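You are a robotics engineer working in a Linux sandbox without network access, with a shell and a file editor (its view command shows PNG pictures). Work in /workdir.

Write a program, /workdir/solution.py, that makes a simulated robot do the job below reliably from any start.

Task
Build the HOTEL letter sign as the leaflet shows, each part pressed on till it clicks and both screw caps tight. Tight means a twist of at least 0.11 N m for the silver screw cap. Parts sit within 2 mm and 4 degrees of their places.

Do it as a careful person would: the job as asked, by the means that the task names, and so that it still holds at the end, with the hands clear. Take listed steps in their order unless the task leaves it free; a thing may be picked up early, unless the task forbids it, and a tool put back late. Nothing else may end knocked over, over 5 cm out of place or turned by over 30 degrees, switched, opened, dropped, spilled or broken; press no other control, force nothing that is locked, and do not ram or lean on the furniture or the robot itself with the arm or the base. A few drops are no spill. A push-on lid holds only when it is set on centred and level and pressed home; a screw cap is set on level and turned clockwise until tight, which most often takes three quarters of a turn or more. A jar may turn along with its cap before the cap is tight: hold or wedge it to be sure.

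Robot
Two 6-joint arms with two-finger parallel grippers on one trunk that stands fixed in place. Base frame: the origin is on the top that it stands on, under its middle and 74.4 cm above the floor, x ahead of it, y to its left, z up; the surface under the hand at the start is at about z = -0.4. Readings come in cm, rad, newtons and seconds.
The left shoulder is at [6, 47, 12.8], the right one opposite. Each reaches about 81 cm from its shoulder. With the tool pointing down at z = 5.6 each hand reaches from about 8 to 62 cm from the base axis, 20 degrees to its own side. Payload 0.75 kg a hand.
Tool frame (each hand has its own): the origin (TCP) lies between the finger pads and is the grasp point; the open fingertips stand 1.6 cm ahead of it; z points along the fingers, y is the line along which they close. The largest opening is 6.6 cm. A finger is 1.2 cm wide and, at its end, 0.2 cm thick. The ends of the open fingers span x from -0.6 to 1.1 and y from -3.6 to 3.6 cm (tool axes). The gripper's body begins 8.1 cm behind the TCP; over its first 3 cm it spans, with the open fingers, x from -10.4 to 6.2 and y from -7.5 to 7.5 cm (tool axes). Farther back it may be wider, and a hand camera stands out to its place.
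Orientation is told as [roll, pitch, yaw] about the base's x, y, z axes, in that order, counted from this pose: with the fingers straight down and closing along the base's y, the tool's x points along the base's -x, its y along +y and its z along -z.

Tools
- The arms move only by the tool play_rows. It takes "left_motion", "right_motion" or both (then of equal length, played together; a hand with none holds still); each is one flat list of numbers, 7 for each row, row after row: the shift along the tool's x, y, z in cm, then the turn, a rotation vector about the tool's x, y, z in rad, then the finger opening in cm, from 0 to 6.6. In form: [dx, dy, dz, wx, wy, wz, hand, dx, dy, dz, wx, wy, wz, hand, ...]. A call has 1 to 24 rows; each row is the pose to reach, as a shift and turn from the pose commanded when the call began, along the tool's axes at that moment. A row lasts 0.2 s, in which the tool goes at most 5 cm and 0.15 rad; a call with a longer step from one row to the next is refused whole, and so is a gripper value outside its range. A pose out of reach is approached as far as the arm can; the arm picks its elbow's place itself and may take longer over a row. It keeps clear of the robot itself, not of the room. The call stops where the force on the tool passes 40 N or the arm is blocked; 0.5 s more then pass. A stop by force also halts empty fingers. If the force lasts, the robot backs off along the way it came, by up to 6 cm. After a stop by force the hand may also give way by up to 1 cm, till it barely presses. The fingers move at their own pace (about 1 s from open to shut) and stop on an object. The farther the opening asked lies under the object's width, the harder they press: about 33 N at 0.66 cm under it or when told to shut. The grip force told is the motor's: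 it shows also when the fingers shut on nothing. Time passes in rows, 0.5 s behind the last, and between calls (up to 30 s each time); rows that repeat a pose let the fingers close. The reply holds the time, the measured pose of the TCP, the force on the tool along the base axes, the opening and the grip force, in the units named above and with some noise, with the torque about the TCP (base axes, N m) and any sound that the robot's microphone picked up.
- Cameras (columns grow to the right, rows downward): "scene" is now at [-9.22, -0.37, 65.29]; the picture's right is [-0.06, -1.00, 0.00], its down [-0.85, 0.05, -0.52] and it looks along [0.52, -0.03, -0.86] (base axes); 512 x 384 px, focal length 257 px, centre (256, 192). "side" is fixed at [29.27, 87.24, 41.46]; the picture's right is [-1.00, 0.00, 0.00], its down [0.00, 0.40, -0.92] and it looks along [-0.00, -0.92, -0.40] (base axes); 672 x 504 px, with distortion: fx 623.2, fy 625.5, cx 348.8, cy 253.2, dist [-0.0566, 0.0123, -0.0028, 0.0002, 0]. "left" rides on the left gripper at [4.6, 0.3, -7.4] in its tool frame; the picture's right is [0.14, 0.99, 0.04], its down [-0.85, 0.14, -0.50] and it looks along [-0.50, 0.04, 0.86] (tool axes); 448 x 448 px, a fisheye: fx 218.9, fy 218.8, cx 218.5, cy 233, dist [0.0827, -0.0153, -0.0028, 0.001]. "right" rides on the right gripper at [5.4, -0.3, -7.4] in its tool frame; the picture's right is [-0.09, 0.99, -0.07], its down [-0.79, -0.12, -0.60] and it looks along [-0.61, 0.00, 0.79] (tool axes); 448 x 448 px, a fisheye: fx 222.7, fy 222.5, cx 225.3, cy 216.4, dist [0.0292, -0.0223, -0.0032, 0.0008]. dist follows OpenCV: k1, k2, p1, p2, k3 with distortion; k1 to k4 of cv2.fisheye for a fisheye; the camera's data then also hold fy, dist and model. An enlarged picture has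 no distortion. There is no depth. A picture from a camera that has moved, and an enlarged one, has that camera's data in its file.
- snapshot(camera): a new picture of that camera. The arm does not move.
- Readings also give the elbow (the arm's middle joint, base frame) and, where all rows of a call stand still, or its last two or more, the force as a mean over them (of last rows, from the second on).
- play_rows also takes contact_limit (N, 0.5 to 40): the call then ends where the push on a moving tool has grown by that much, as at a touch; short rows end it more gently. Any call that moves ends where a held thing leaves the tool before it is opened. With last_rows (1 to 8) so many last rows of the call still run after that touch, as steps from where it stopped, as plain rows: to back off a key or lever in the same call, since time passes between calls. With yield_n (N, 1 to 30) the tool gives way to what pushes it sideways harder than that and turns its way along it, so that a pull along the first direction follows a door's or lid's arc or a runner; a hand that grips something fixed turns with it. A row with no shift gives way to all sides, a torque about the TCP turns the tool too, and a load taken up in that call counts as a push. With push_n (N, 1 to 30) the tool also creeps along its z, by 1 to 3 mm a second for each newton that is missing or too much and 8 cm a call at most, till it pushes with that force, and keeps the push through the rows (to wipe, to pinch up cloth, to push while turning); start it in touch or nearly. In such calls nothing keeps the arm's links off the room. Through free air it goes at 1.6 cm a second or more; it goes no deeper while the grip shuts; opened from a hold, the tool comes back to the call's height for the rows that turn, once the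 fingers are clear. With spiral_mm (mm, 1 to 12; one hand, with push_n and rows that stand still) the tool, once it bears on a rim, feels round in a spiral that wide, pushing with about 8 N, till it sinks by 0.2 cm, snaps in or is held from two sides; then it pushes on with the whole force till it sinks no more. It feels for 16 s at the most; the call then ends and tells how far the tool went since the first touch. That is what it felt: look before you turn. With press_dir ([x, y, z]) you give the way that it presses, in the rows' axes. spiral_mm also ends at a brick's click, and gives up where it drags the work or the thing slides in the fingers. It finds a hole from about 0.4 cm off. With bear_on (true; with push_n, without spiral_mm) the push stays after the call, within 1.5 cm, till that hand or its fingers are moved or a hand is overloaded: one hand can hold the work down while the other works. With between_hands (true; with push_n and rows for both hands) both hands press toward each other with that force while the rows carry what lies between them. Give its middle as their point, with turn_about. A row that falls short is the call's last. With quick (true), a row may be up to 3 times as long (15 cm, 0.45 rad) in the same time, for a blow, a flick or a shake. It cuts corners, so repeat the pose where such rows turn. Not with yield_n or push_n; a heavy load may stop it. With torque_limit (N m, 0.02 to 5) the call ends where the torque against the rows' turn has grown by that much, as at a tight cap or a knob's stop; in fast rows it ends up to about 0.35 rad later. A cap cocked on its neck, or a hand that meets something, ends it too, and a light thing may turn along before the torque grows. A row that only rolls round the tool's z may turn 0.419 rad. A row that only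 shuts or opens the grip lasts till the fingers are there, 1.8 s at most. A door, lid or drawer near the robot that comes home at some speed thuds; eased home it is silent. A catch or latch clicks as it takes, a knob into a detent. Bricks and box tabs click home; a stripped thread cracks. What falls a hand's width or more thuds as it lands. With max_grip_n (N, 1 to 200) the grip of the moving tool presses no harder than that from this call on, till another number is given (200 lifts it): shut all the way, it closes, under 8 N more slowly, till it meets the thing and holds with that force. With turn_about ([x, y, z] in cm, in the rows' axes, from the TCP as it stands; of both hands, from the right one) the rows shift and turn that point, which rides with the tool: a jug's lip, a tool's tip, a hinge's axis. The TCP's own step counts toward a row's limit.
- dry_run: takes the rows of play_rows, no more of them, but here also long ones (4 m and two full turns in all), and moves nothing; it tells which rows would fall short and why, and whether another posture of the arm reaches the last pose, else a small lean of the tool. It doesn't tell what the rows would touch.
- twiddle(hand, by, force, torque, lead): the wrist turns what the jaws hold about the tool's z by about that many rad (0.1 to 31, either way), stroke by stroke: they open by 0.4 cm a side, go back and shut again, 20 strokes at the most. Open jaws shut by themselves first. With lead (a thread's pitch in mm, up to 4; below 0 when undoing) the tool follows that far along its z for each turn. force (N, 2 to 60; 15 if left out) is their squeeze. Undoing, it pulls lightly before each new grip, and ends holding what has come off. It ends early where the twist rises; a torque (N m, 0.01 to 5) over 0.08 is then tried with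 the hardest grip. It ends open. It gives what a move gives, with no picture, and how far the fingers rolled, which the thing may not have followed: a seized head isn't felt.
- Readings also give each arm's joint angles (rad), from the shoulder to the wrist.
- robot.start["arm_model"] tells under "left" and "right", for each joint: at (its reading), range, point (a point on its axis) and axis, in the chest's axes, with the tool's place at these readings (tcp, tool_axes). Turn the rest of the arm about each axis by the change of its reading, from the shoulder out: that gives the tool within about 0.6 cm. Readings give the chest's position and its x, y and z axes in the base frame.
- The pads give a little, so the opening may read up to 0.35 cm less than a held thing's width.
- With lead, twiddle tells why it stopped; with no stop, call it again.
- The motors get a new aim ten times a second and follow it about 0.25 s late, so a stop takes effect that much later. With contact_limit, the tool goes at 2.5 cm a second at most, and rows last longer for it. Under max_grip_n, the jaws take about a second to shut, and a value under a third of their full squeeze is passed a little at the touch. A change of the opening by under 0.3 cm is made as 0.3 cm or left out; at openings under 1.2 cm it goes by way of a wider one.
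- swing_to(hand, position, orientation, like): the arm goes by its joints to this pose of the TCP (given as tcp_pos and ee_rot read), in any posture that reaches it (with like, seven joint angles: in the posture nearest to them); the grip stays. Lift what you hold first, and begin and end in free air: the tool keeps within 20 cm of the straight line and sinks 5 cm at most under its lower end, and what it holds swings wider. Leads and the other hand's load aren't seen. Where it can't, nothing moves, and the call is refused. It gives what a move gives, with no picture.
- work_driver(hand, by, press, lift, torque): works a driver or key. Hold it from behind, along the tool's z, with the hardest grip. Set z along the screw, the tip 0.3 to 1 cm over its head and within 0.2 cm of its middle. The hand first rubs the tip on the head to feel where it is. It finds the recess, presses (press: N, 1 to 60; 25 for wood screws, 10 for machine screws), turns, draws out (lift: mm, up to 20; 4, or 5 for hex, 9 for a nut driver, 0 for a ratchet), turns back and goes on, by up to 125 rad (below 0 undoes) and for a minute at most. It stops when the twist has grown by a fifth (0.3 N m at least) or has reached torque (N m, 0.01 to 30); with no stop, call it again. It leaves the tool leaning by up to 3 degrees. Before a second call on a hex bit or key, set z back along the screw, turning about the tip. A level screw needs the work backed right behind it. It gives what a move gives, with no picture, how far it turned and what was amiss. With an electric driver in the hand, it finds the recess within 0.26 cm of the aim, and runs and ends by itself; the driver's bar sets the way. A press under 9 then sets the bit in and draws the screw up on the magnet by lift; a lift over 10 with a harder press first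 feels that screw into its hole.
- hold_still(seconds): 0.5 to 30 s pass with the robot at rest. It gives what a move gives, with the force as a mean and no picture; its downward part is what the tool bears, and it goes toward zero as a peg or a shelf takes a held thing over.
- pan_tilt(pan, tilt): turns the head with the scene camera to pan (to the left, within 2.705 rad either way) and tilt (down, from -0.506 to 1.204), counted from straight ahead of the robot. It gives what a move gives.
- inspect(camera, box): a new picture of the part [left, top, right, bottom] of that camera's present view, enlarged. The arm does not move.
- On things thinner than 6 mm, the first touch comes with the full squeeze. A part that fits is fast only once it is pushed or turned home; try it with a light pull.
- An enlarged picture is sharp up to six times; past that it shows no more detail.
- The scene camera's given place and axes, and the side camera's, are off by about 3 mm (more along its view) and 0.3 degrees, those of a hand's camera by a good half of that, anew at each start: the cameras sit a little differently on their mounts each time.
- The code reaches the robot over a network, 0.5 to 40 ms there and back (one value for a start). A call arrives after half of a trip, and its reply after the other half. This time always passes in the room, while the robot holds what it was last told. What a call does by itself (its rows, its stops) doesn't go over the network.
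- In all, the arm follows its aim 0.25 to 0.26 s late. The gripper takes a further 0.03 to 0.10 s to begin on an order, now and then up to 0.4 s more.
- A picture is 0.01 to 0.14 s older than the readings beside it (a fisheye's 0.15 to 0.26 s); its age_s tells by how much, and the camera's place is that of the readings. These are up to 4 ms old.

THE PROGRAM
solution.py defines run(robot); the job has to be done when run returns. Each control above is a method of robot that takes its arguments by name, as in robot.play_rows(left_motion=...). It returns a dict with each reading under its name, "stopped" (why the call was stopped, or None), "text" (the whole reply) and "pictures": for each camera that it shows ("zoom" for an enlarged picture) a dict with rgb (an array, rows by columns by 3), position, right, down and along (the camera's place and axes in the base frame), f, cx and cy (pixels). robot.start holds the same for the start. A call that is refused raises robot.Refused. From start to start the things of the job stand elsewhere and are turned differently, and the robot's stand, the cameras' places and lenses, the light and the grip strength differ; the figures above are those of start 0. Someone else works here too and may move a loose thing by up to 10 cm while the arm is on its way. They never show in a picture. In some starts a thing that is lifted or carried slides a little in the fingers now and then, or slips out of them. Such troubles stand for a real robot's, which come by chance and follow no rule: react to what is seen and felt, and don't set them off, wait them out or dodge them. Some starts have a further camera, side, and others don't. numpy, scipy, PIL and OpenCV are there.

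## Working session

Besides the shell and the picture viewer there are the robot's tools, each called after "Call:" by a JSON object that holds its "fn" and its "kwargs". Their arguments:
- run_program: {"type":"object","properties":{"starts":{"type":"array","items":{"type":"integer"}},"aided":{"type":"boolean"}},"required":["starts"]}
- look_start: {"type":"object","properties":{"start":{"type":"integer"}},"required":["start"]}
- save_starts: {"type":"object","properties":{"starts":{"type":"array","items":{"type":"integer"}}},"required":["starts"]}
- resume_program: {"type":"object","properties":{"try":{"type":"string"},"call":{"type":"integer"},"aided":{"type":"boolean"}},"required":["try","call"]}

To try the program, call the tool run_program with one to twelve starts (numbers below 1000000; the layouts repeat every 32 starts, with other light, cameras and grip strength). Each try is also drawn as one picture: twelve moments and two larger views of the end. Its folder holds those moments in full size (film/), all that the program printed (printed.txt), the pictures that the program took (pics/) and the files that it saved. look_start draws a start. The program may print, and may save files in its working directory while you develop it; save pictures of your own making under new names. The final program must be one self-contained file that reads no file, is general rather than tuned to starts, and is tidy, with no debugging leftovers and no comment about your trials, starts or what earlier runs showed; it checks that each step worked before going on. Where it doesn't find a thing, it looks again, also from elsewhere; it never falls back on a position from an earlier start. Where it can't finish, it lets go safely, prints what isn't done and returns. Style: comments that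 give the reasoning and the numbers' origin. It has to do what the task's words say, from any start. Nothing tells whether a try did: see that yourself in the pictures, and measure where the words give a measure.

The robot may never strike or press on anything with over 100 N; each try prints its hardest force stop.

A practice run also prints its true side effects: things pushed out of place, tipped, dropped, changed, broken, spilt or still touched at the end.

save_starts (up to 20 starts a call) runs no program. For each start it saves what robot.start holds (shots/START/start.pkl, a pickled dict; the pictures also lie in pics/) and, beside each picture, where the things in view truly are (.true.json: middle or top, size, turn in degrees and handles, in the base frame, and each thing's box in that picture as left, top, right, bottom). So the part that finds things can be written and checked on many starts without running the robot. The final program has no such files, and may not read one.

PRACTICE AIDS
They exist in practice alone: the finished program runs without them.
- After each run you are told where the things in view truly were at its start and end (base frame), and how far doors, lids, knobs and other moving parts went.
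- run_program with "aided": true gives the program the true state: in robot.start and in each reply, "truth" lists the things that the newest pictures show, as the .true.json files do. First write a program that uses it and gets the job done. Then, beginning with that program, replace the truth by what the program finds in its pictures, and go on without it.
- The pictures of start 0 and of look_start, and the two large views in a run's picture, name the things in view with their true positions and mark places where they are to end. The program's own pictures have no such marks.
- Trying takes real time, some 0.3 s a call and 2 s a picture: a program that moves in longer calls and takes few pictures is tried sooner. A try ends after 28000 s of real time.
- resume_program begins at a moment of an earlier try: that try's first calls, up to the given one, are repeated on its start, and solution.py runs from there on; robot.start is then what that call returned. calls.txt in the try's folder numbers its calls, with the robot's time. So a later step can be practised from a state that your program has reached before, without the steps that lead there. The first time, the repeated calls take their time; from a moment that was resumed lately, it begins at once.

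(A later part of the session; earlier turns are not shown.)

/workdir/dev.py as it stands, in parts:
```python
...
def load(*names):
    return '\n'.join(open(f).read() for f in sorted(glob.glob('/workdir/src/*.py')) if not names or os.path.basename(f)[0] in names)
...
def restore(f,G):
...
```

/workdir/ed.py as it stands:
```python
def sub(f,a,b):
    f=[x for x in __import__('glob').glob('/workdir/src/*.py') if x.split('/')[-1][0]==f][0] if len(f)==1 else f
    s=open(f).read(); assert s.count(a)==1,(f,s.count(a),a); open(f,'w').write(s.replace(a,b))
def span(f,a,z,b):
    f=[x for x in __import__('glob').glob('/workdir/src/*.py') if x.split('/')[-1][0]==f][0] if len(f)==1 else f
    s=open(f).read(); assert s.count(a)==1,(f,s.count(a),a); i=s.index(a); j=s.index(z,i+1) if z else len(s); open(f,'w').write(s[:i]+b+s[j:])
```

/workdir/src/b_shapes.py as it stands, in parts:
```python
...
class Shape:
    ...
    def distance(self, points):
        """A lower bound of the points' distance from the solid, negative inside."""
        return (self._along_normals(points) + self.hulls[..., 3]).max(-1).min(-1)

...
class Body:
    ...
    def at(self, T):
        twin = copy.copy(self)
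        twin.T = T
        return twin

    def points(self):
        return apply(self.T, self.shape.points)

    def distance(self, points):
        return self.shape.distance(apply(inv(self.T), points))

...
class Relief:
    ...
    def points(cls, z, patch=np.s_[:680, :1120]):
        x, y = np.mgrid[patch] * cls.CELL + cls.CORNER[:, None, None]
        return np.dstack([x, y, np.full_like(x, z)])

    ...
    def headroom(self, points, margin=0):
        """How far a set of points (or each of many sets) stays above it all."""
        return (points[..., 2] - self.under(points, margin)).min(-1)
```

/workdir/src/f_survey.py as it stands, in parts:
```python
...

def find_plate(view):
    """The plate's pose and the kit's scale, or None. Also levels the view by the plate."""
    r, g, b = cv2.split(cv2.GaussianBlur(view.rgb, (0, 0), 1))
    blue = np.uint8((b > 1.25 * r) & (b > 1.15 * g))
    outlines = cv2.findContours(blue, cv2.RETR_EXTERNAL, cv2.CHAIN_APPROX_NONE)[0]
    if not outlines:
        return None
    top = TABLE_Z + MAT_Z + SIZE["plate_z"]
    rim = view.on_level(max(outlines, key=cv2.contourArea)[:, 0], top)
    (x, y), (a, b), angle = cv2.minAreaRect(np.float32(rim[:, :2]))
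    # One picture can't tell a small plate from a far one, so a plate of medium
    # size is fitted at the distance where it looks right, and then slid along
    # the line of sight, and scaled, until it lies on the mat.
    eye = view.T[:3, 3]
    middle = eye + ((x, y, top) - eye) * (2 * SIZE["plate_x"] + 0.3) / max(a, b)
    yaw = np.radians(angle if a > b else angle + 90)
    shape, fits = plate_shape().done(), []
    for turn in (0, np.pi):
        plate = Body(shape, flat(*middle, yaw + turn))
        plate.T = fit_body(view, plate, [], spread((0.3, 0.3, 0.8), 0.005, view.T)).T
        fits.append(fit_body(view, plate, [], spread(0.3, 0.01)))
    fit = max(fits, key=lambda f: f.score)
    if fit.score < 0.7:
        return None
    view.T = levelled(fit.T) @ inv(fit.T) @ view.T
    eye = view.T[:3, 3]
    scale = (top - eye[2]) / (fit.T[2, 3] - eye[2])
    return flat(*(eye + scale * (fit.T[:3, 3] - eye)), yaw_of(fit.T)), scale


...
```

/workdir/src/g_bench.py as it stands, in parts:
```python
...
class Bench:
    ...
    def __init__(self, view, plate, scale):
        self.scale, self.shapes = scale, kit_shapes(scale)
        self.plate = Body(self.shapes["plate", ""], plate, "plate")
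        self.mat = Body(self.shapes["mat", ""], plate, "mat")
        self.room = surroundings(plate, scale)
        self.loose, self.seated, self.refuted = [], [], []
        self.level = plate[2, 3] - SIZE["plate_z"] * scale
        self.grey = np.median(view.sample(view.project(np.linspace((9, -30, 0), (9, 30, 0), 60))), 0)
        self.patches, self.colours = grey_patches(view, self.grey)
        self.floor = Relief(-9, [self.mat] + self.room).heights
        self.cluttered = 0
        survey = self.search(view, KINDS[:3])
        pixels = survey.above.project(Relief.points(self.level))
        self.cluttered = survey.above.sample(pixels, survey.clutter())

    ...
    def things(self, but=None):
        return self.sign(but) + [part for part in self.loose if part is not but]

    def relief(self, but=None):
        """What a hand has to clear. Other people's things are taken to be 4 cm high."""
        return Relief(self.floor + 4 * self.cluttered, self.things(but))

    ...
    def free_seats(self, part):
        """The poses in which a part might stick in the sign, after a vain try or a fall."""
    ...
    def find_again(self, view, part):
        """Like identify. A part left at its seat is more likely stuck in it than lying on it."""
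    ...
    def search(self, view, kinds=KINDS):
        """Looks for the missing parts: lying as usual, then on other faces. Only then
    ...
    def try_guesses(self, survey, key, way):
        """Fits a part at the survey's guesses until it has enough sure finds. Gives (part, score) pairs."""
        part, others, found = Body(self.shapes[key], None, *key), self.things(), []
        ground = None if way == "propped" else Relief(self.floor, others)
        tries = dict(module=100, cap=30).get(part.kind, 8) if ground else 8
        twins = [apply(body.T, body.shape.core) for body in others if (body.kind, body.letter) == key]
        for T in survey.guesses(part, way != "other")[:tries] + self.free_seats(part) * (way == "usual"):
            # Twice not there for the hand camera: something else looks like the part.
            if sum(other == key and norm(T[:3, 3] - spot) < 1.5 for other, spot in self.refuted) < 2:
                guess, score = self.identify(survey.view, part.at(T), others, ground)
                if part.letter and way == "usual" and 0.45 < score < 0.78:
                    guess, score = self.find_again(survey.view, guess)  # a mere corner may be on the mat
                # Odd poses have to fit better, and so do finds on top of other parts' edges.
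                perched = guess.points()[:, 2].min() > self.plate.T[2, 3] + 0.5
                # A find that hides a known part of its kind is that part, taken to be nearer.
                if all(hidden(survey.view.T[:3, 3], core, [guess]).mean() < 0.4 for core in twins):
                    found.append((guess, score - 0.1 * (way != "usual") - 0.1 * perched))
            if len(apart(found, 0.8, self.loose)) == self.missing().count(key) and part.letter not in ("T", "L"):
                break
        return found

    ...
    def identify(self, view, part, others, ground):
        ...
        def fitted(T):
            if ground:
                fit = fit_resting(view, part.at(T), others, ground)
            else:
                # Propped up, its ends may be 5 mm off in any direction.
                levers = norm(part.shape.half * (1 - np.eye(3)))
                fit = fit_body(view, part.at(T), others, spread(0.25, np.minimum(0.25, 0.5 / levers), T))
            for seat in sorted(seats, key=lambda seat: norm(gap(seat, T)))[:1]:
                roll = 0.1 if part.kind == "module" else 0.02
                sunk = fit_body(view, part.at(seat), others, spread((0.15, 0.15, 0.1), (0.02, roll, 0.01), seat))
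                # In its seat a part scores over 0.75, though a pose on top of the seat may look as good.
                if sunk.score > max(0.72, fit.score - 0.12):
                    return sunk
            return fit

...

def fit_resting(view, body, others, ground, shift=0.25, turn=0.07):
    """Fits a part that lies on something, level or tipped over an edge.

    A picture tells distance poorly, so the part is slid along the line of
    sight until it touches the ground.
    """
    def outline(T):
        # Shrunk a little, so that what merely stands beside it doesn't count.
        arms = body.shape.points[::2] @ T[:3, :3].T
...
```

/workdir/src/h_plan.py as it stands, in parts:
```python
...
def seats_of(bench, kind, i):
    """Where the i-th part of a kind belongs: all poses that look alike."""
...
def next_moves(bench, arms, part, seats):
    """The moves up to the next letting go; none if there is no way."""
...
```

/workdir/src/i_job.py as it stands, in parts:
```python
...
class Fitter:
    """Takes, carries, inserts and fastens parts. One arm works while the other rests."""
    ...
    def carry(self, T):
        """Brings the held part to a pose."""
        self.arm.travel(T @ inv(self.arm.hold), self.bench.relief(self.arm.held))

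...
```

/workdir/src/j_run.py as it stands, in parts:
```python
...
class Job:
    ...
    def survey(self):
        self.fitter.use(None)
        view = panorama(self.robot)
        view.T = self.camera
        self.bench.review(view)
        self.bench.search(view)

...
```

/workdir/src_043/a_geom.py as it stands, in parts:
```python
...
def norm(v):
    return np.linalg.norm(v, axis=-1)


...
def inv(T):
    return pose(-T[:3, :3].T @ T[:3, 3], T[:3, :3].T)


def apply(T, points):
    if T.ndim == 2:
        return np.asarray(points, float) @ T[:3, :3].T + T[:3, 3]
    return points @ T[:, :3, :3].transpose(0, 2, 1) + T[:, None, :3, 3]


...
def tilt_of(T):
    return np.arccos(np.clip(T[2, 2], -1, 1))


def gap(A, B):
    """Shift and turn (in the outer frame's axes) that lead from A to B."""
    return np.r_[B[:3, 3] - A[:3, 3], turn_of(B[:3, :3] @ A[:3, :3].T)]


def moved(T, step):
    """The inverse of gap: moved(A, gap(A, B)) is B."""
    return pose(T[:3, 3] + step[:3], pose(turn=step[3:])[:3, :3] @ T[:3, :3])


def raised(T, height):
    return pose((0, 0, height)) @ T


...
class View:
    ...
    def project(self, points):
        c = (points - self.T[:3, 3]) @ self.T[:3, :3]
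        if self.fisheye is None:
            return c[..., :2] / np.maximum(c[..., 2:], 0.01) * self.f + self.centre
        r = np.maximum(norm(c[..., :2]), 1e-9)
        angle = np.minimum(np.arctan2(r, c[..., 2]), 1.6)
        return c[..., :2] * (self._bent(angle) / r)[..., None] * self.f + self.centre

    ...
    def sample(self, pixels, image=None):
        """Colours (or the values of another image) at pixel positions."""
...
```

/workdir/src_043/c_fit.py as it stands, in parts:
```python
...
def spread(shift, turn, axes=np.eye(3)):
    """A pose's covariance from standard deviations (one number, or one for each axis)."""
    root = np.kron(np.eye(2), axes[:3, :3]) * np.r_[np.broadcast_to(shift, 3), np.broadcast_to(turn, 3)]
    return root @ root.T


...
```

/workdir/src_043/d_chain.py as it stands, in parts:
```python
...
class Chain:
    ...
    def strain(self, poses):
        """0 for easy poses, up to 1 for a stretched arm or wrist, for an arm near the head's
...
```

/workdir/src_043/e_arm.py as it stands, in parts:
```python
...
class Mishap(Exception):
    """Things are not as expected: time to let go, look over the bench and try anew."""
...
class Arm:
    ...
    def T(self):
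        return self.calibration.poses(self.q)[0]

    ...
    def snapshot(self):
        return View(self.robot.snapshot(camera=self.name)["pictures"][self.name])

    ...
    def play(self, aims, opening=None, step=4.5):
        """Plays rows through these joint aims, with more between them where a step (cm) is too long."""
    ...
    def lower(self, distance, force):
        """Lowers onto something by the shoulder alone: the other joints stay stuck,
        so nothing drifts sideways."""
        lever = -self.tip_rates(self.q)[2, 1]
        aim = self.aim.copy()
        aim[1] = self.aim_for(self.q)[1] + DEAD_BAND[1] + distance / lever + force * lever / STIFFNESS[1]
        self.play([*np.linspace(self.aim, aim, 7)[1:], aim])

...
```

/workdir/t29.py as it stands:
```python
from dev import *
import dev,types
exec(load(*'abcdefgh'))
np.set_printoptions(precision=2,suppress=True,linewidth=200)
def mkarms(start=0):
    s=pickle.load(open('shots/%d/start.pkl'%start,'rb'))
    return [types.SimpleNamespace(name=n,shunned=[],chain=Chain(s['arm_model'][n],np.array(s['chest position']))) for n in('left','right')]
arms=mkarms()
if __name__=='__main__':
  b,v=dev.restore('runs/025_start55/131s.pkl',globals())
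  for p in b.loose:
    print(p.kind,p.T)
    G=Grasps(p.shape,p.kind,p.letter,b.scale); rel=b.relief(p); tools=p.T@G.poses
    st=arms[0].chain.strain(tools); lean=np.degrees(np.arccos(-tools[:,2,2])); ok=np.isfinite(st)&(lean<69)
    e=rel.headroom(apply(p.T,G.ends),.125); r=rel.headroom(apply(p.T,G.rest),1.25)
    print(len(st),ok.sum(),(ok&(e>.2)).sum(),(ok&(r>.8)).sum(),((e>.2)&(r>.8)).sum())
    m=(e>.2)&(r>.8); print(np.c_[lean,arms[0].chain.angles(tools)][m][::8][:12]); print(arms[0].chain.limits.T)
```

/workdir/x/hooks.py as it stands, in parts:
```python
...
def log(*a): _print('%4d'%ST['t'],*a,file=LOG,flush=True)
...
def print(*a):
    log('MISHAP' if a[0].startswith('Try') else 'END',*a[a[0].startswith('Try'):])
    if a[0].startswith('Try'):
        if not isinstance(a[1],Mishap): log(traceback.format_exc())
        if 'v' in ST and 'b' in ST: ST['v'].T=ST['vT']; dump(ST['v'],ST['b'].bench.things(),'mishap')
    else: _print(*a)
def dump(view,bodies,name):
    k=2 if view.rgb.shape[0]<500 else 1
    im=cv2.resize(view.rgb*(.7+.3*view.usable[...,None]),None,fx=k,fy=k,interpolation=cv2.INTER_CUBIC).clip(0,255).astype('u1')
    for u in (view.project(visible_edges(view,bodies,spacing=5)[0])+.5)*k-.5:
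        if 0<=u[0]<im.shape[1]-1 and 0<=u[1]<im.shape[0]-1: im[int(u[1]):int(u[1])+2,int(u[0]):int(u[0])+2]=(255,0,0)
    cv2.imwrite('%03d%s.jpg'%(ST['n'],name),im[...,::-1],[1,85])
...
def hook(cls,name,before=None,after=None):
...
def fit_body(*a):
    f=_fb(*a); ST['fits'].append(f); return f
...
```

```bash
cd /workdir && cp -r src src_045 && cat > e1.py <<'E'
from ed import *
sub('f','''def find_plate(view):
    """The plate's pose and the kit's scale, or None. Also levels the view by the plate."""
    r, g, b = cv2.split(cv2.GaussianBlur(view.rgb, (0, 0), 1))
    blue = np.uint8((b > 1.25 * r) & (b > 1.15 * g))
''','''def table_grey(view):
    """The colour of the bare table in front of the robot, which tells the cast of the light."""
    return np.median(view.sample(view.project(np.linspace((9, -30, 0), (9, 30, 0), 60))), 0)


def find_plate(view):
    """The plate's pose and the kit's scale, or None. Also levels the view by the plate."""
    r, g, b = cv2.split(cv2.GaussianBlur(view.rgb, (0, 0), 1) / table_grey(view))
    blue = np.uint8((b > 1.3 * r) & (b > 1.2 * g))  # halfway from grey to the plate's colour
''')
sub('g','''np.median(view.sample(view.project(np.linspace((9, -30, 0), (9, 30, 0), 60))), 0)''','table_grey(view)')
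E
python3 e1.py; cat > t65.py <<'E'
from t29 import *
import t29,time
b,v=dev.restore('runs/045_start176/100s.pkl',vars(t29))
p=[p for p in b.loose if p.letter=='O'][0]; print(p.T)
b,h=dev.restore('runs/045_start176/119.pkl',vars(t29)); b.loose=[q for q in b.loose if q.letter!='O']; oth=b.things()
print('pano',fit_body(v,p,oth,spread(.02,.005)).score)
for sh,tu in((.25,.12),(.4,.2),(.6,.3),(1,.3)):
    t=time.time(); f=fit_body(h,p,oth,spread(sh,tu)); f2=fit_body(h,p.at(f.T),oth,spread(.25,.12)); print(sh,tu,f.score,f2.score,gap(p.T,f2.T),time.time()-t)
    if f2.score>.8: print(f2.T, fit_body(v,p.at(f2.T),oth,spread(.1,.02)).score); good=f2.T
pickle.dump(good,open('o176.pkl','wb'))
p.T=good; b.loose.append(p)
print([(m.arm.name,m.width,m.last,m.target[:3,3],m.cost,180-np.degrees(tilt_of(p.T@m.grasp))) for m in next_moves(b,arms,p,seats_of(b,'face',1))])
E
python3 t65.py; cat src/h_plan.py
```

```text
[[-0.58 -0.07 -0.81 34.55]
 [ 0.1   0.98 -0.16  0.23]
 [ 0.81 -0.17 -0.56  3.86]
 [ 0.    0.    0.    1.  ]]
pano 0.824396614671854
0.25 0.12 0.5007081918135589 0.4961840661138153 [-0.25 -0.22 -0.36 -0.24  0.27  0.37] 0.48080945014953613
0.4 0.2 0.9970264503997042 0.9966770485371104 [ 0.28 -0.27 -0.11  0.8   0.12  0.62] 1.2349860668182373
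[[-0.25 -0.58 -0.77 34.84]
 [-0.79  0.59 -0.18 -0.04]
 [ 0.56  0.56 -0.61  3.75]
 [ 0.    0.    0.    1.  ]] 0.9186266327920031
0.6 0.3 0.9968203812232305 0.9966572225527863 [ 0.28 -0.27 -0.11  0.8   0.12  0.62] 1.2758426666259766
[[-0.25 -0.58 -0.77 34.84]
 [-0.79  0.59 -0.18 -0.04]
 [ 0.56  0.56 -0.61  3.75]
 [ 0.    0.    0.    1.  ]] 0.9217956652758978
1 0.3 0.7733227093184336 0.47683371951687786 [ 0.44  1.93 -1.03 -0.06  0.28  0.36] 1.0554070472717285
[('left', np.float64(5.273285647633351), np.False_, array([47.88, 31.55,  4.22]), np.float64(18.163576352540296), np.float64(34.58559126061715))]


# --------------------------------------------------------------------------
# Planning grasps. A part that no single grasp brings to its seat, because it
# lies on its side or on the other arm's half, is set down and taken anew.
# --------------------------------------------------------------------------

SLACK = 0.8                                        # how much wider than the part the fingers open
REGRASP_COST = 2.5                                 # on the scale of Grasps.costs
EARLY_RELEASE = 0.35                               # a brick let go this far from upright rights itself


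def seats_of(bench, kind, i):
    """Where the i-th part of a kind belongs: all poses that look alike."""
    s, base = SIZE, bench.plate
    if kind == "face":
        base = next((part for part in bench.seated if (part.kind, part.seat) == ("block", i)), None)
    place = dict(module=(slot_x(i), s["row_y"], s["module_z"] / 2 - s["slot_z"]),
                 block=((i - 2) * s["pitch"], s["row_y"], s["block_z"] / 2),
                 face=(0, 0, (s["block_z"] + s["face_z"]) / 2),
                 bar=(0, s["groove_y"], s["bar_z"] / 2 - s["groove_z"]),
                 cap=((2 * i - 1) * s["stud_x"], s["stud_y"], s["cap_z"] / 2))[kind]
    ways = 8 if kind == "cap" else 1 if kind in ("block", "face") and LETTERS[i] in "TEL" else 2
    return [base.T @ flat(*np.multiply(place, bench.scale), np.pi * (2 * k / ways + (kind == "bar") / 2))
            for k in range(ways) if base]


def pinches(kind, letter):
    """Pairs of faces to grip: the middle's x and y, the direction between them, their distance."""
    s, (X, Y, Z) = SIZE, np.eye(3)
    if kind == "cap":
        return [(0, 0, x * X + y * Y, 2 * s["cap_r"]) for x, y in circle(0, 0, 1, 18)[:9]]
    if kind == "module":
        return ([(0, 0, Y, 2 * s["module_y"]), (0, 0, Z, s["module_z"])]
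                + [(0, y, X, 2 * s["module_x"]) for y in (-1.1, 0, 1.1)])
    if kind == "bar":
        return [(0, y, way, width) for y in (-6.2, -2.2, 2.2, 6.2)
                for way, width in ((X, 2 * s["bar_x"]), (Z, s["bar_z"]))]
    stem, beam, wide = s["stem"], s["beam"], 2 * s["letter_x"]
    x, y = (wide - stem) / 2, s["letter_y"] - beam / 2
    return dict(
        H=[(0, k, X, wide) for k in (-y, 0, y)] + [(j, k, X, stem) for j in (-x, x) for k in (-2.5, 2.5)]
        + [(0, 0, Y, beam)],
        O=[(0, k, X, wide) for k in (-1.6, 0, 1.6)] + [(j, 0, X, stem) for j in (-x, x)]
        + [(0, k, Y, beam) for k in (-y, y)],
        T=[(0, 0, X, stem), (0, -2.5, X, stem), (0, y, X, wide), (-2.2, y, Y, beam), (2.2, y, Y, beam)],
        E=[((s["e_beam"] - wide / 2) / 2, 0, X, s["e_beam"] + wide / 2), (0, y, X, wide), (0, -y, X, wide)]
        + [(0.7, k, Y, beam) for k in (-y, 0, y)],
        L=[(-x, -0.4, X, stem), (-x, 2.5, X, stem), (0, -y, X, wide), (0.7, -y, Y, beam)])[letter]


@functools.lru_cache(None)
class Grasps:
    """All ways to hold a shape: each pinch, from all round its closing axis, at two depths."""

    # How far the fingertips reach past the part's middle. They have to stay
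    # some 3 mm above what the part lies on or sinks into.
    DEPTHS = dict(module=(-0.1, -0.28), block=(0.1, -0.45), face=(0.15, 0.0), bar=(0.05, -0.15),
                  cap=(0.1, -0.2))

    def __init__(self, shape, kind, letter, scale):
        # A cap is to be turned, so it is held near the tool's axis.
        tip, rows = TIP - (0.1 * (kind == "cap"), 0, 0), []
        for x, y, way, width in pinches(kind, letter):
            middle, width = scale * np.array([x, y, 0]), scale * width
            ends, rest = hand_points(width + SLACK)
            first = -UP if way[2] == 0 else np.cross(way, (0, 1, 0))
            for angle, closing, (shallow, depth) in itertools.product(
                    np.radians(np.arange(0, 360, 10)), (way, -way), enumerate(self.DEPTHS[kind])):
                ahead = apply(pose(turn=angle * way), first)
                G = pose(middle + depth * ahead, np.c_[np.cross(closing, ahead), closing, ahead]) @ pose(-tip)
                room = shape.distance(apply(G, ends)).min()
                if room > 0.1 and shape.distance(apply(G, rest)).min() > 1:
                    out_of_view = apply(inv(G), shape.corners)[:, 0].max() > 8.5
                    rows.append((G, width, norm(middle), 0.3 * (shallow + out_of_view) + ramp(room, 0.3, 0.1),
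                                 apply(G, ends), apply(G, rest)))
        self.kind = kind
        self.poses, self.widths, self.offsets, self.flaws, self.ends, self.rest = map(np.array, zip(*rows))

    def costs(self, T, relief, arms, seating=False):
        """How awkward each arm and grasp is with the part at T; infinite if impossible."""
        tools = T @ self.poses
        lean = np.arccos(np.clip(-tools[:, 2, 2], -1, 1))
        costs, some = np.full((len(arms), len(tools)), np.inf), lean < 1.2
        for cost, arm in zip(costs, arms):
            cost[some] = arm.chain.strain(tools[some])
            for shunned in arm.shunned:
                cost += 1.5 * ramp(norm(((tools - shunned) * [6, 6, 6, 1]).reshape(-1, 16)), 8, 3)
        some = np.isfinite(costs).any(0)
        ends, rest = apply(T, self.ends[some]), apply(T, self.rest[some])
        blocked = (relief.headroom(ends, 0.125) < 0.2) | (relief.headroom(rest, 1.25) < 0.6)
        costs[:, some] += (np.where(blocked, np.inf, 0) + 0.6 * (relief.headroom(ends, 0.375) < 0.2)
                           + ramp(relief.headroom(rest, 2.5), 2.5, 0.5))
        if seating:
            # A leaning hand is pushed aside as it bears down; a part held off its
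            # middle tips, and a module held by its ends rolls.
            costs += 50 * lean ** 2 + 0.45 * self.offsets + (self.kind == "module") * (self.widths > 3)
            costs[:, (lean > 0.1) & (self.kind == "cap")] = np.inf
        return costs + self.flaws + 1.5 * lean ** 2 + 0.15 * self.offsets


def stable_turns(shape):
    """The ways a shape can stand, each with its height as a multiple of its footing."""
    for side in SIDES:
        corners = apply(side, shape.corners)
        foot = corners[corners[:, 2] < corners[:, 2].min() + 0.01]
        footing = min(foot[:, :2].max(0).min(), -foot[:, :2].min(0).max())
        if -foot[0, 2] < 9 * footing:
            yield side, -foot[0, 2] / footing


def free_places(part, relief, level):
    """Poses on flat, free ground, mostly between the arms, with a cost for tall ones."""
    rng, places = np.random.default_rng(0), []
    ways = list(stable_turns(part.shape))
    for side, tallness in ways[:1] if tilt_of(part.T) < 0.7 else ways:
        half = abs(apply(side, part.shape.corners)).max(0)
        patch = np.mgrid[-1:1:12j, -1:1:12j, 0:1].reshape(3, -1).T * (half + 0.6)
        found = []
        for x, y, yaw in rng.uniform((8, -1, -np.pi), (50, 1, np.pi), (3000, 3)):
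            T = flat(x, 10 * y + 25 * y ** 5, 0, yaw)
            heights = relief.under(apply(T, patch))
            if np.ptp(heights) < 0.05 and heights[0] < level + 1.5:
                found.append((raised(T, heights[0] + half[2]) @ side, 8 * ramp(tallness, 1.5, 3)))
                if len(found) == (200 if tilt_of(part.T) < 0.7 else 70):
                    break
        places += found
    return places


Move = collections.namedtuple("Move", "part arm grasp width target last cost")


def opening_for(move, relief):
    """An opening that leaves the fingers as much room on their outside as on their inside."""
    slack = SLACK
    while slack < 1.8:
        ends = apply(move.grasp, hand_points(move.width + 2 * slack - 0.4)[0])
        if (move.part.shape.distance(ends).min() < 0.1
                or relief.headroom(apply(move.part.T, ends), 0.125) < 0.15):
            break
        slack += 0.2
    return min(move.width + slack, WIDEST)


def pressing_pose(arm, part, seat, scale):
    """The upright hand with its fingertips on top of a seated part: strain, pose, opening."""
    # The two tips press on either side of the part's middle, clear of a block's pegs.
    # Even on a module they are apart: pressed 2 mm off its middle, it tips and doesn't click.
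    x = SIZE["letter_x"] - SIZE["stem"] / 2
    spots = dict(H=((-x, 0), (x, 0)), O=((-x, 0), (x, 0)), E=((-x, 0), (1.05, 0)), L=((-1.4, 1.9), (0.85, -2.85)))
    a, b = scale * np.array(spots.get(part.letter, ((-0.27, 0), (0.27, 0))))
    top = seat @ flat(*(a + b) / 2, part.shape.half[2], np.arctan2(*(b - a)[::-1]))
    poses = np.array([top @ pose(turn=spun("z", yaw) @ DOWN) @ pose(-TIP) for yaw in (-np.pi / 2, np.pi / 2)])
    strain = arm.chain.strain(poses)
    return strain.min(), poses[strain.argmin()], norm(b - a)


def seating_costs(bench, arms, part, seats, relief):
    """For each seat pose, arm and grasp. The arm has to be able to press there, too."""
    grasps = Grasps(part.shape, part.kind, part.letter, bench.scale)
    strain = [[2 * pressing_pose(arm, part, seats[0], bench.scale)[0]] for arm in arms]
    return np.array([grasps.costs(T, relief, arms, True) for T in seats]) + strain


def direct_cost(bench, arms, part, seats):
    grasps, relief = Grasps(part.shape, part.kind, part.letter, bench.scale), bench.relief(part)
    return (grasps.costs(part.T, relief, arms) + seating_costs(bench, arms, part, seats, relief)).min()


def plan(bench, arms, part, seats, take=None):
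    """The first move, if any, on a part's cheapest way to its seat or, with no seat, aside."""
    grasps, relief = Grasps(part.shape, part.kind, part.letter, bench.scale), bench.relief(part)
    take = grasps.costs(part.T, relief, arms) if take is None else take
    if seats:
        targets, onward = list(seats), seating_costs(bench, arms, part, seats, relief)
    else:
        targets = [T for T, tall in free_places(part, relief, bench.level) if not tall
                   and bench.plate.distance(T[:3, 3]) > 4 and norm((T - part.T)[:3, 3]) > 8]
        # Chance has a say, so that a part doesn't go to and fro between two bad places.
        onward = np.reshape([grasps.costs(T, relief, arms) + np.random.rand() for T in targets],
                            (-1, *take.shape))
    if not targets:
        return []
    if seats and (take + onward).min() > REGRASP_COST:
        puts, retakes = [], []
        for T, extra in free_places(part, relief, bench.level):
            retake = grasps.costs(T, relief, arms)
            rolls = part.kind == "module" and abs(T[2, 2]) > 0.9 > abs(part.T[2, 2]) + 0.2
            for angle in (0, -EARLY_RELEASE, EARLY_RELEASE) if rolls else (0,):
                early = T @ pose(turn=(0, angle, 0))
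                targets.append(raised(early, 0.25 * bool(angle) - relief.headroom(apply(early, part.shape.corners))))
                puts.append(grasps.costs(targets[-1], relief, arms) + 0.4 if angle else retake)
                retakes.append(retake + extra + REGRASP_COST)
        finish = onward
        for _ in range(3 if puts else 0):
            rest = (np.array(retakes) + onward.min(0)).min((1, 2), keepdims=True)
            onward = np.vstack([finish, puts + rest])
    total = take + onward
    k, a, g = np.unravel_index(total.argmin(), total.shape)
    if np.isfinite(total[k, a, g]):
        return [Move(part, arms[a], grasps.poses[g], grasps.widths[g], targets[k], k < len(seats), total.min())]
    return []


def plan_hand_over(bench, arms, part, seats):
    """The two moves that roll a bar by a quarter turn: one hand passes it to the other,
    each leaning 45 degrees to its own side. One hand alone can't lean far enough."""
    grasps, relief = Grasps(part.shape, part.kind, part.letter, bench.scale), bench.relief(part)
    take, by_end, options = grasps.costs(part.T, relief, arms), grasps.offsets > 4, []
    for x, yaw, quarters in itertools.product((34, 42), (-np.pi / 2, np.pi / 2), range(4)):
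        T = rolled(flat(x, 0, 0, yaw), quarters + 0.5)
        T = raised(T, 3 - relief.headroom(part.at(T).points(), 2.5))
        there = grasps.costs(T, relief, arms)
        there[np.outer((1, -1), (T @ grasps.poses)[:, 1, 2]) > -0.6] = np.inf
        for a, arm in enumerate(arms):
            # One hand holds an end, if possible the first. The second doesn't come from underneath.
            first = take[a] + there[a] + 3 * ~by_end
            g = first.argmin()
            second = np.where((by_end != by_end[g]) & (grasps.poses[:, 2, 2] < 0.5), there, np.inf)
            second[a] = np.inf
            options.append((Move(part, arm, grasps.poses[g], grasps.widths[g], T, False,
                                 first[g] + second.min()), second))
    first, second = min(options, key=lambda option: option[0].cost)
    if not np.isfinite(first.cost):
        return []
    then = plan(bench, arms, part, seats, second) or plan(bench, arms, part, [], second)
    return then and [first, *then]


def in_the_way(bench, arms, part):
    """The loose parts that the hand would come near in taking a part, by the easiest grasp first."""
    grasps = Grasps(part.shape, part.kind, part.letter, bench.scale)
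    costs = grasps.costs(part.T, Relief(bench.floor, bench.sign()), arms).min(0)
    for g in np.argsort(costs)[:np.isfinite(costs).sum()]:
        hand = apply(part.T, np.vstack([grasps.ends[g], grasps.rest[g]]))
        gaps = {other: other.distance(hand).min() for other in bench.loose}
        yield from (other for other in sorted(gaps, key=gaps.get) if gaps[other] < 1.5)


def next_moves(bench, arms, part, seats):
    """The moves up to the next letting go; none if there is no way."""
    if part.kind == "bar" and seats:
        # Its top and its bottom look alike: until a press has told, either may be the top.
        ways = [rolled(part.T, quarters) for quarters in ((0,) if part.tops[0] else (0, 2))]
        for part.T in sorted(ways, key=tilt_of):
            moves = (plan if tilt_of(part.T) < np.pi / 4 else plan_hand_over)(bench, arms, part, seats)
            if moves:
                break
    else:
        moves = plan(bench, arms, part, seats)
    if not moves:
        # A part that is hemmed in is moved aside, or else what is in the way.
        for other in dict.fromkeys([part, *in_the_way(bench, arms, part)]):
            moves = moves or plan(bench, arms, other, [])
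    return moves
```

```bash
cd /workdir && ls -la x | awk '{print $5,$9}' | tr '\n' ';'; cat build.py; cat src/e_arm.py; grep -h "MISHAP.*left the tool\|MISHAP.*slipped" runs/0{29,31,32,33,34,36,41,43,44,45}_*/log.txt | wc -l; grep -l "MISHAP.*left the tool\|MISHAP.*slipped" runs/0{29,31,32,33,34,36,41,43,44,45}_*/log.txt | wc -l
```

```text
 ;4096 .;4096 ..;1093 carve.py;3139 devworld.py;1150 dith.py;982 dry.py;5550 hooks.py;4644 place.py;1641 pop.py;2069 press.py;1130 probe.py;164 r1.py;290 r2.py;484 slide.py;1657 track.py;#!/usr/bin/env python3
"""build.py [letters] [extra.py]: concatenates src/*.py (and a dev extra) into solution.py"""
import sys,glob,os
a=sys.argv[1:]; letters=[x for x in a if not x.endswith('.py')]
fs=[f for f in sorted(glob.glob('/workdir/src/*.py')) if not letters or os.path.basename(f)[0] in letters[0]]+[x for x in a if x.endswith('.py')]
s=''.join(open(f).read() for f in fs); compile(s,'solution.py','exec'); open('/workdir/solution.py','w').write(s); print(len(s.splitlines()),'lines')


# A finger's cross-sections (x0, x1, inner y, outer y, z) in the tool's frame,
# y counted from half the opening; measured in the hand and side cameras'
# pictures. The fingers meet at their tips only.
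FINGER = [(-0.15, 0.85, 0.0, 0.1, 1.55), (-0.7, 1.15, 0.15, 0.78, 0.05),
          (-1.82, 1.75, 0.46, 2.15, -3.0), (-2.4, 2.5, 0.6, 2.7, -4.6), (-2.4, 2.6, 0.6, 2.7, -8.1)]
# Cross-sections (x0, x1, half y, z) of the rest, from its outline in the scene camera's
# pictures: two each of the fingers' rail, the bracket and the hand camera, one of the wrist.
HAND = [(-3, 2.2, 7.7, -6.9), (-3, 2.2, 7.7, -10), (-11.2, -3, 2.7, -9.3), (-11.2, -3, 2.7, -14),
        (3, 6.3, 1.9, -6.5), (6.3, 7.2, 1.9, -7.8), (-4, 4, 4, -20)]
TIP = np.array([0.35, 0.0, 1.55])                  # midway between the fingertips
WIDEST = 6.6
# Each joint sticks until its aim is about this far away (measured in small steps).
DEAD_BAND = np.array([0.008, 0.02, -0.02, 0.008, 0.008, 0.012])
STIFFNESS = np.array([3440, 21200, 18200, 800, 2960, 800])  # N cm/rad, measured by pressing
ROUND = np.array([(np.cos(1.3 * i), np.sin(1.3 * i), 0) for i in range(18)])  # rows; a turn a second


def finger_corners(opening, side):
    """The corners of one finger's cross-sections, inner ones first."""
    return np.array([[(x, side * (opening / 2 + y), z) for y in (y0, y1) for x in (x0, x1)]
                     for x0, x1, y0, y1, z in FINGER])


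def hand_points(opening):
    """Points on the last 4.5 cm of the fingers, and coarser ones on the rest of the hand."""
    ends, rest = [], []
    for side in (-1, 1):
        corners = finger_corners(opening, side)
        rings = np.hstack([corners, (corners[:, ::2] + corners[:, 1::2]) / 2])
        ends += [*np.linspace(rings[0], rings[1], 5)[:-1], *np.linspace(rings[1], rings[2], 5)]
        rest += list(corners[3:])
    for x0, x1, y, z in HAND:
        outline = np.array([(x0, -y, z), (x1, -y, z), (x1, y, z), (x0, y, z)])
        rest += [np.linspace(a, b, int(norm(b - a) / 2.2) + 2)[1:] for a, b in zip(outline, np.roll(outline, 1, 0))]
    return np.vstack(ends), np.vstack(rest)


def backed(T, distance):
    return T @ pose((0, 0, -distance))


class Mishap(Exception):
    """Things are not as expected: time to let go, look over the bench and try anew."""


class Listener:
    """Passes calls on to the robot, and counts the catches heard to take and to come loose."""

    def __init__(self, robot):
        self.robot, self.start = robot, robot.start
        self.clicks = self.pops = 0

    def __getattr__(self, control):
        def call(**arguments):
            try:
                reply = getattr(self.robot, control)(**arguments)
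            except self.robot.Refused as refusal:
                raise Mishap(str(refusal)) from refusal
            heard = str(reply.get("heard"))
            self.clicks += heard.count("snap") + heard.count("click")
            self.pops += heard.count("pop")
            return reply
        return call


class Arm:
    """Moves one arm, and knows where its tool truly is."""

    def __init__(self, robot, name):
        self.robot, self.name = robot, name
        start = robot.start
        self.chain = Chain(start["arm_model"][name], np.array(start["chest position"]))
        # Drawn in like this, it hides nothing from the scene camera.
        self.rest = pose(self.chain.shoulder + (19, 0, 13), DOWN)
        self.fixes = self.stops = 0                # looks that gave its pose; stops since it last rested
        self.shunned = []                          # poses at which something has just gone wrong
        self.held = self.hold = self.grip = None   # the part in hand, its pose there, its width
        self.note(robot.hold_still(seconds=0.5))
        self.aim, self.opening = self.q, min(self.width, WIDEST)
        mount = inv(self.chain.tool(self.q)) @ self.snapshot().T
        self.calibration = Calibration(self.chain, mount, np.array(start["pictures"]["scene"]["position"]))

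    def note(self, reply):
        self.force, self.torque = (np.array(reply[self.name + key]) for key in ("_contact_force", "_ft_torque"))
        self.q = self.chain.angles(read_pose(reply, self.name))
        self.width = reply[self.name + "_gripper_width"]
        return reply

    @property
    def T(self):
        return self.calibration.poses(self.q)[0]

    @property
    def calibrated(self):
        return self.fixes >= 3

    def snapshot(self):
        return View(self.robot.snapshot(camera=self.name)["pictures"][self.name])

    def find_mount(self):
        """Corrects the camera's place on the hand by the outline of the open fingers."""
        view = self.snapshot()
        view.T = self.calibration.mount
        lines = []
        for side in (-1, 1):
            tip, _, root = finger_corners(self.width, side)[:3]
            lines += [(tip[0], root[0], 20), (tip[3], root[3], 20), (tip[0], tip[1], 6)]
        points = np.vstack([a + np.linspace(0.12, 0.8, n)[:, None] * (b - a) for a, b, n in lines])
        tangents = np.vstack([[unit(b - a)] * n for a, b, n in lines])
        fit = match(view, np.eye(4), points, tangents, spread(0.2, 1e-4))
        if fit.score > 0.5:
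            self.calibration.mount = inv(fit.T) @ view.T
        return fit.score > 0.5

    def picture(self):
        """A picture of the hand camera, without the fingers and the lens's black corners."""
        view = self.snapshot()
        view.T = self.calibration.mount
        view.usable[:] = 0
        cv2.circle(view.usable, np.int32(view.centre), int(1.2 * view.f[0]), 1, -1)
        for side in (-1, 1):
            corners = finger_corners(self.width, side)
            for a, b in zip(corners, corners[1:]):
                slices = view.project(np.linspace(a, b, 5))
                for pair in zip(slices, slices[1:]):
                    cv2.fillConvexPoly(view.usable, cv2.convexHull(np.int32(np.vstack(pair).round())), 0)
        view.usable = cv2.erode(view.usable, np.ones((7, 7)), borderValue=0)
        view.T = self.calibration.poses(self.q)[1]
        return view

    def look(self, landmarks, others=()):
        """Takes a picture and finds the camera's pose from the things in it."""
        view = self.picture()
        view.T, covariance = self.calibration.expect(self.q)
        expected, origin = view.T, pose(view.T[:3, 3])
        T = origin
        for first in (True, False):
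            points, tangents = visible_edges(view, landmarks, others)
            view.T, points = expected, points - origin[:3, 3]
            fit = (match(view, T, points, tangents, 2 * covariance) if first else
                   refine(view, points, tangents, T, origin, np.linalg.inv(2 * covariance), (3, 2, 2)))
            T = fit.T
            view.T = origin @ inv(T) @ expected
        # While the search is wide, a wrong pose may score up to 0.7.
        if fit.score > (0.5 if self.calibrated else 0.72):
            self.calibration.learn(self.q, view.T, fit.information / 2)
            self.fixes += 1
        else:
            view.T = expected
        return view

    def aim_for(self, q):
        """The aim that makes up for gravity's sag (fitted to the readings)."""
        upper, fore = np.sin(q[1]), np.sin(q[1] + q[2])
        return q - np.array([0, 0.016 * upper + 0.011 * fore, 0.0087 * fore, 0, 0, 0])

    def swing(self, q):
        """Goes to an absolute pose, after which the robot's aim is known exactly."""
        T = self.chain.tool(self.aim_for(q))
        self.note(self.robot.swing_to(hand=self.name, position=T[:3, 3].tolist(),
                                      orientation=list(map(float, roll_pitch_yaw(T)))))
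        self.aim = self.aim_for(q)

    def play(self, aims, opening=None, step=4.5):
        """Plays rows through these joint aims, with more between them where a step (cm) is too long."""
        self.opening = self.opening if opening is None else float(np.clip(opening, 0, WIDEST))
        path = []
        for a, b in zip([self.aim, *aims], aims):
            for n in itertools.count(int(abs(b - a).max() / 0.145) + 1):
                tools = [self.chain.tool(q) for q in np.linspace(a, b, n + 1)]
                sizes = norm(np.reshape(list(map(gap, tools, tools[1:])), (n, 2, 3)))
                if (sizes < (step, 0.145)).all():
                    break
            path += list(np.linspace(a, b, n + 1)[1:])
        for chunk in np.array_split(path, (len(path) + 23) // 24):
            back = inv(self.chain.tool(self.aim))
            rows = [np.r_[gap(pose(), back @ self.chain.tool(aim)), self.opening] for aim in chunk]
            reply = self.note(self.robot.play_rows(**{self.name + "_motion": np.ravel(rows).tolist()}))
            if reply["stopped"] or "out of reach" in reply["text"]:
                self.aim = self.q                  # as the robot has it after a stop
                self.stops += 1
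                if "left the tool" in reply["text"]:
                    self.held = None
                raise Mishap(reply["stopped"] or "out of reach")
            self.aim = chunk[-1]
            if self.robot.pops:
                raise Mishap("a fitted part has come loose")

    def go(self, poses, opening=None, step=2.0):
        aims = [self.aim_for(self.calibration.angles(T)) for T in poses]
        # The last row stands still: the hand camera's pictures are 0.25 s old.
        self.play(aims + aims[-1:], opening, step)

    def travel(self, goal, relief, opening=None):
        """Goes to a pose over all that is in the way, and over a part that someone may have moved there."""
        points = np.vstack([*hand_points(self.width), *hand_points(opening or self.width)])
        start = self.T
        clearance = 1.6 if norm((goal - start)[:2, 3]) < 6 else 4
        if self.held:
            # A load goes low in case it falls; yet it may slide by 8 mm, and sag if held off its middle.
            points = np.vstack([points, apply(self.hold, self.held.shape.points[::4])])
            clearance = 2 + 2 * ramp(norm(self.hold[:3, 3] - TIP), 0.5, 3)
        for height in min(start[2, 3], goal[2, 3]) + np.arange(0, 25, 1.5):
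            ends = [raised(T, max(0, height - T[2, 3])) for T in (start, goal)]
            path = np.linspace(*map(self.calibration.angles, ends), 40)
            poses = np.array([self.calibration.poses(q)[0] for q in path])
            room = relief.headroom(apply(poses, points), 1.25)
            if room.min() > clearance:
                break
        self.go([T for T, end in zip(ends, (start, goal)) if T[2, 3] > end[2, 3]] + [goal], opening, 4.0)

    def settle(self, T, within, tries, opening=None, give_up=np.inf):
        """Brings the tool to T, and tells how far off it is. The aim runs ahead by
        the joints' dead band, then swings through it and dies down, which leaves
        them near its middle; what remains is taken off the next try's aim."""
        q = self.calibration.angles(T)
        aim = self.aim_for(q)
        fading = np.array([1.5, -1.3, 1.1, -0.9, 0.7, -0.5, 0])[:, None]
        ahead = np.clip(3 * (q - self.q), -0.7 * abs(DEAD_BAND), 0.7 * abs(DEAD_BAND))
        approach = list(np.linspace(self.aim_for(self.q), aim, 4)[[1, 2, 3, 3]] + ahead)
        for attempt in range(tries):
            self.play(approach + list(aim + fading * DEAD_BAND), opening)
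            error = norm(gap(self.T, T) * [1, 1, 0.5, 3, 3, 6])
            if not within < error < give_up:
                break
            aim, approach = aim + (q - self.q) / (attempt + 1.5), []
        return error

    def tip_rates(self, q):
        return self.chain.jacobian(q, apply(self.chain.tool(q), TIP))

    def above(self, T, height):
        """The pose from which lower, along its arc about the shoulder, gets to T."""
        way = self.tip_rates(self.calibration.angles(T))[:3, 1]
        return pose(height * way / way[2]) @ T

    def lower(self, distance, force):
        """Lowers onto something by the shoulder alone: the other joints stay stuck,
        so nothing drifts sideways."""
        lever = -self.tip_rates(self.q)[2, 1]
        aim = self.aim.copy()
        aim[1] = self.aim_for(self.q)[1] + DEAD_BAND[1] + distance / lever + force * lever / STIFFNESS[1]
        self.play([*np.linspace(self.aim, aim, 7)[1:], aim])

    def push(self, forces, aim):
        """Plays rows that add these forces (N) at the fingertips to what the aim brings."""
        self.play(list(aim + forces @ self.tip_rates(self.q)[:3] / STIFFNESS))

    def stir(self):
        """Pushes round and round with a growing force, while the wrist rolls to and fro by a degree."""
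        forces = np.linspace([1], [3.3], len(ROUND)) * ROUND
        rolls = np.outer(0.03 * np.sin(0.8 * np.arange(len(ROUND))), np.eye(6)[5])
        self.push(np.pad(forces, ((0, 2), (0, 0))), self.aim + np.pad(rolls, ((0, 2), (0, 0))))

    def slide(self, shifts):
        """Pushes so that the fingertips, unless held up, make these level shifts."""
        rates = self.tip_rates(self.q)[:2]
        forces = np.array(shifts)[:, :2] @ np.linalg.inv(rates / STIFFNESS @ rates.T)
        self.push(np.insert(forces, 2, 0, 1), self.aim)

    def release(self, retreat=3.5):
        self.held = None
        self.play([self.aim] * 2, self.width + SLACK + 0.1)
        self.go([backed(self.T, retreat)])

    def offset_from(self, T):
        """How far the held part is from a pose."""
        return (self.T @ self.hold - T)[:3, 3]
41
30
```

```bash
cd /workdir && cat > e1.py <<'E'
from ed import *
sub('g','''            if ground:
                fit = fit_resting(view, part.at(T), others, ground)
            else:
                # Propped up, its ends may be 5 mm off in any direction.
                levers = norm(part.shape.half * (1 - np.eye(3)))
                fit = fit_body(view, part.at(T), others, spread(0.25, np.minimum(0.25, 0.5 / levers), T))
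''','''            fit = fit_resting(view, part.at(T), others, ground) if ground else fit_propped(view, part.at(T), others)
''')
sub('g','''def fit_resting(view''','''def fit_propped(view, body, others):
    """Fits a part whose ends may be 5 mm off in any direction. A leaning letter may be further
    off still: seen edge on, it looks much the same however it is turned."""
    def fitted(T, ends):
        levers = norm(body.shape.half * (1 - np.eye(3)))
        return fit_body(view, body.at(T), others, spread(ends / 2, np.minimum(0.25, ends / levers), T))

    fit = fitted(body.T, 0.5)
    if body.letter and fit.score < 0.85:
        far = fitted(fitted(body.T, 1.1).T, 0.5)
        if far.score > max(fit.score + 0.05, 0.8):
            return far
    return fit


def fit_resting(view''')
sub('g','''        tries = dict(module=100, cap=30).get(part.kind, 8) if ground else 8
        twins = [apply(body.T, body.shape.core) for body in others if (body.kind, body.letter) == key]
        for T in survey.guesses(part, way != "other")[:tries] + self.free_seats(part) * (way == "usual"):
''','''        if ground:
            guesses = survey.guesses(part, way == "usual")[:dict(module=100, cap=30).get(part.kind, 8)]
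        else:
            guesses = survey.guesses(part, True)[:8] + survey.guesses(part, False)[:5]
        twins = [apply(body.T, body.shape.core) for body in others if (body.kind, body.letter) == key]
        for T in guesses + self.free_seats(part) * (way == "usual"):
''')
E
python3 e1.py; cat > t65.py <<'E'
from t29 import *
import t29,time
good=pickle.load(open('o176.pkl','rb'))
for n in ('100s','121s','123s','125s','127s'):
    b,v=dev.restore('runs/045_start176/%s.pkl'%n,vars(t29)); b.loose=[q for q in b.loose if q.letter!='O']; t=time.time()
    b.search(v); P=[p for p in b.loose if p.letter=='O']; print(n,v.fisheye is not None,time.time()-t,[gap(good,p.T) for p in P])
    if P:
        b,h=dev.restore('runs/045_start176/119.pkl',vars(t29)); b.loose=[q for q in b.loose if q.letter!='O']
        g,s=b.find_again(h,P[0]); print('  hand',s,gap(good,g.T))
E
python3 t65.py
cat > x/drop.py <<'E'

PATIENCE=22
RNG=np.random.default_rng(int(time.time())%1000); DROPS=collections.Counter()
_insert=Fitter.insert
def _drop(s,seat):
    arm,part=s.arm,s.arm.held; key=(part.kind,part.letter)
    if DROPS[key]<dict(module=2,cap=2,bar=2).get(part.kind,1) and RNG.random()<dict(module=.4,block=.6).get(part.kind,.8):
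        DROPS[key]+=1
        T=moved(seat,np.r_[RNG.uniform(-5,7),RNG.uniform(-7,7),0,0,0,RNG.uniform(-.5,.5)])
        T=raised(T,RNG.uniform(2,3.5)-s.bench.relief(part).headroom(part.at(T).points(),2.5))
        if np.isfinite(arm.chain.strain((T@inv(arm.hold))[None]))[0]:
            s.carry(T); arm.held=None; part.T=T; arm.play([arm.aim]*3,arm.width+1.2); log('DROP',*key,T[:3,3]); ST['dropped']=key
            raise Mishap('dropped')
    _insert(s,seat)
Fitter.insert=_drop
def _sv(s,r,c):
    key=ST.pop('dropped',None)
    if key:
        tr=s.robot.snapshot(camera='scene').get('truth') or []
        tr=tr.get('things',tr) if isinstance(tr,dict) else tr
        for t in tr:
            if key[0] in t['name'] and (not key[1] or ' %s '%key[1].lower() in t['name']):
                c=np.array(t['centre']); near=min([p for p in s.bench.loose+s.bench.seated if (p.kind,p.letter)==key],key=lambda p:norm(p.T[:3,3]-c),default=None)
                if s.bench.plate.distance(c)<8 and near not in s.bench.seated: log('TRUTH',t['name'],c,t.get('size'),'found',near and (near.T[:3,3]-c,int(np.degrees(tilt_of(near.T)))))
hook(Job,'survey',None,_sv)
E
./build.py x/hooks.py x/drop.py
```

```text
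100s False 5.2766618728637695 [array([-0.28,  0.27,  0.1 , -0.8 , -0.12, -0.62])]
  hand 0.8806488198429306 [-0.91  0.57  0.44 -1.28 -0.22 -0.37]
121s False 11.058237314224243 []
123s True 1.4006657600402832 []
125s True 0.9148693084716797 []
127s True 7.2363762855529785 [array([-0.09,  0.2 ,  0.33, -2.44, -0.56, -1.89])]
  hand 0.9418534675872813 [-0.02 -0.    0.06  2.41  0.58  1.9 ]
2430 lines
```

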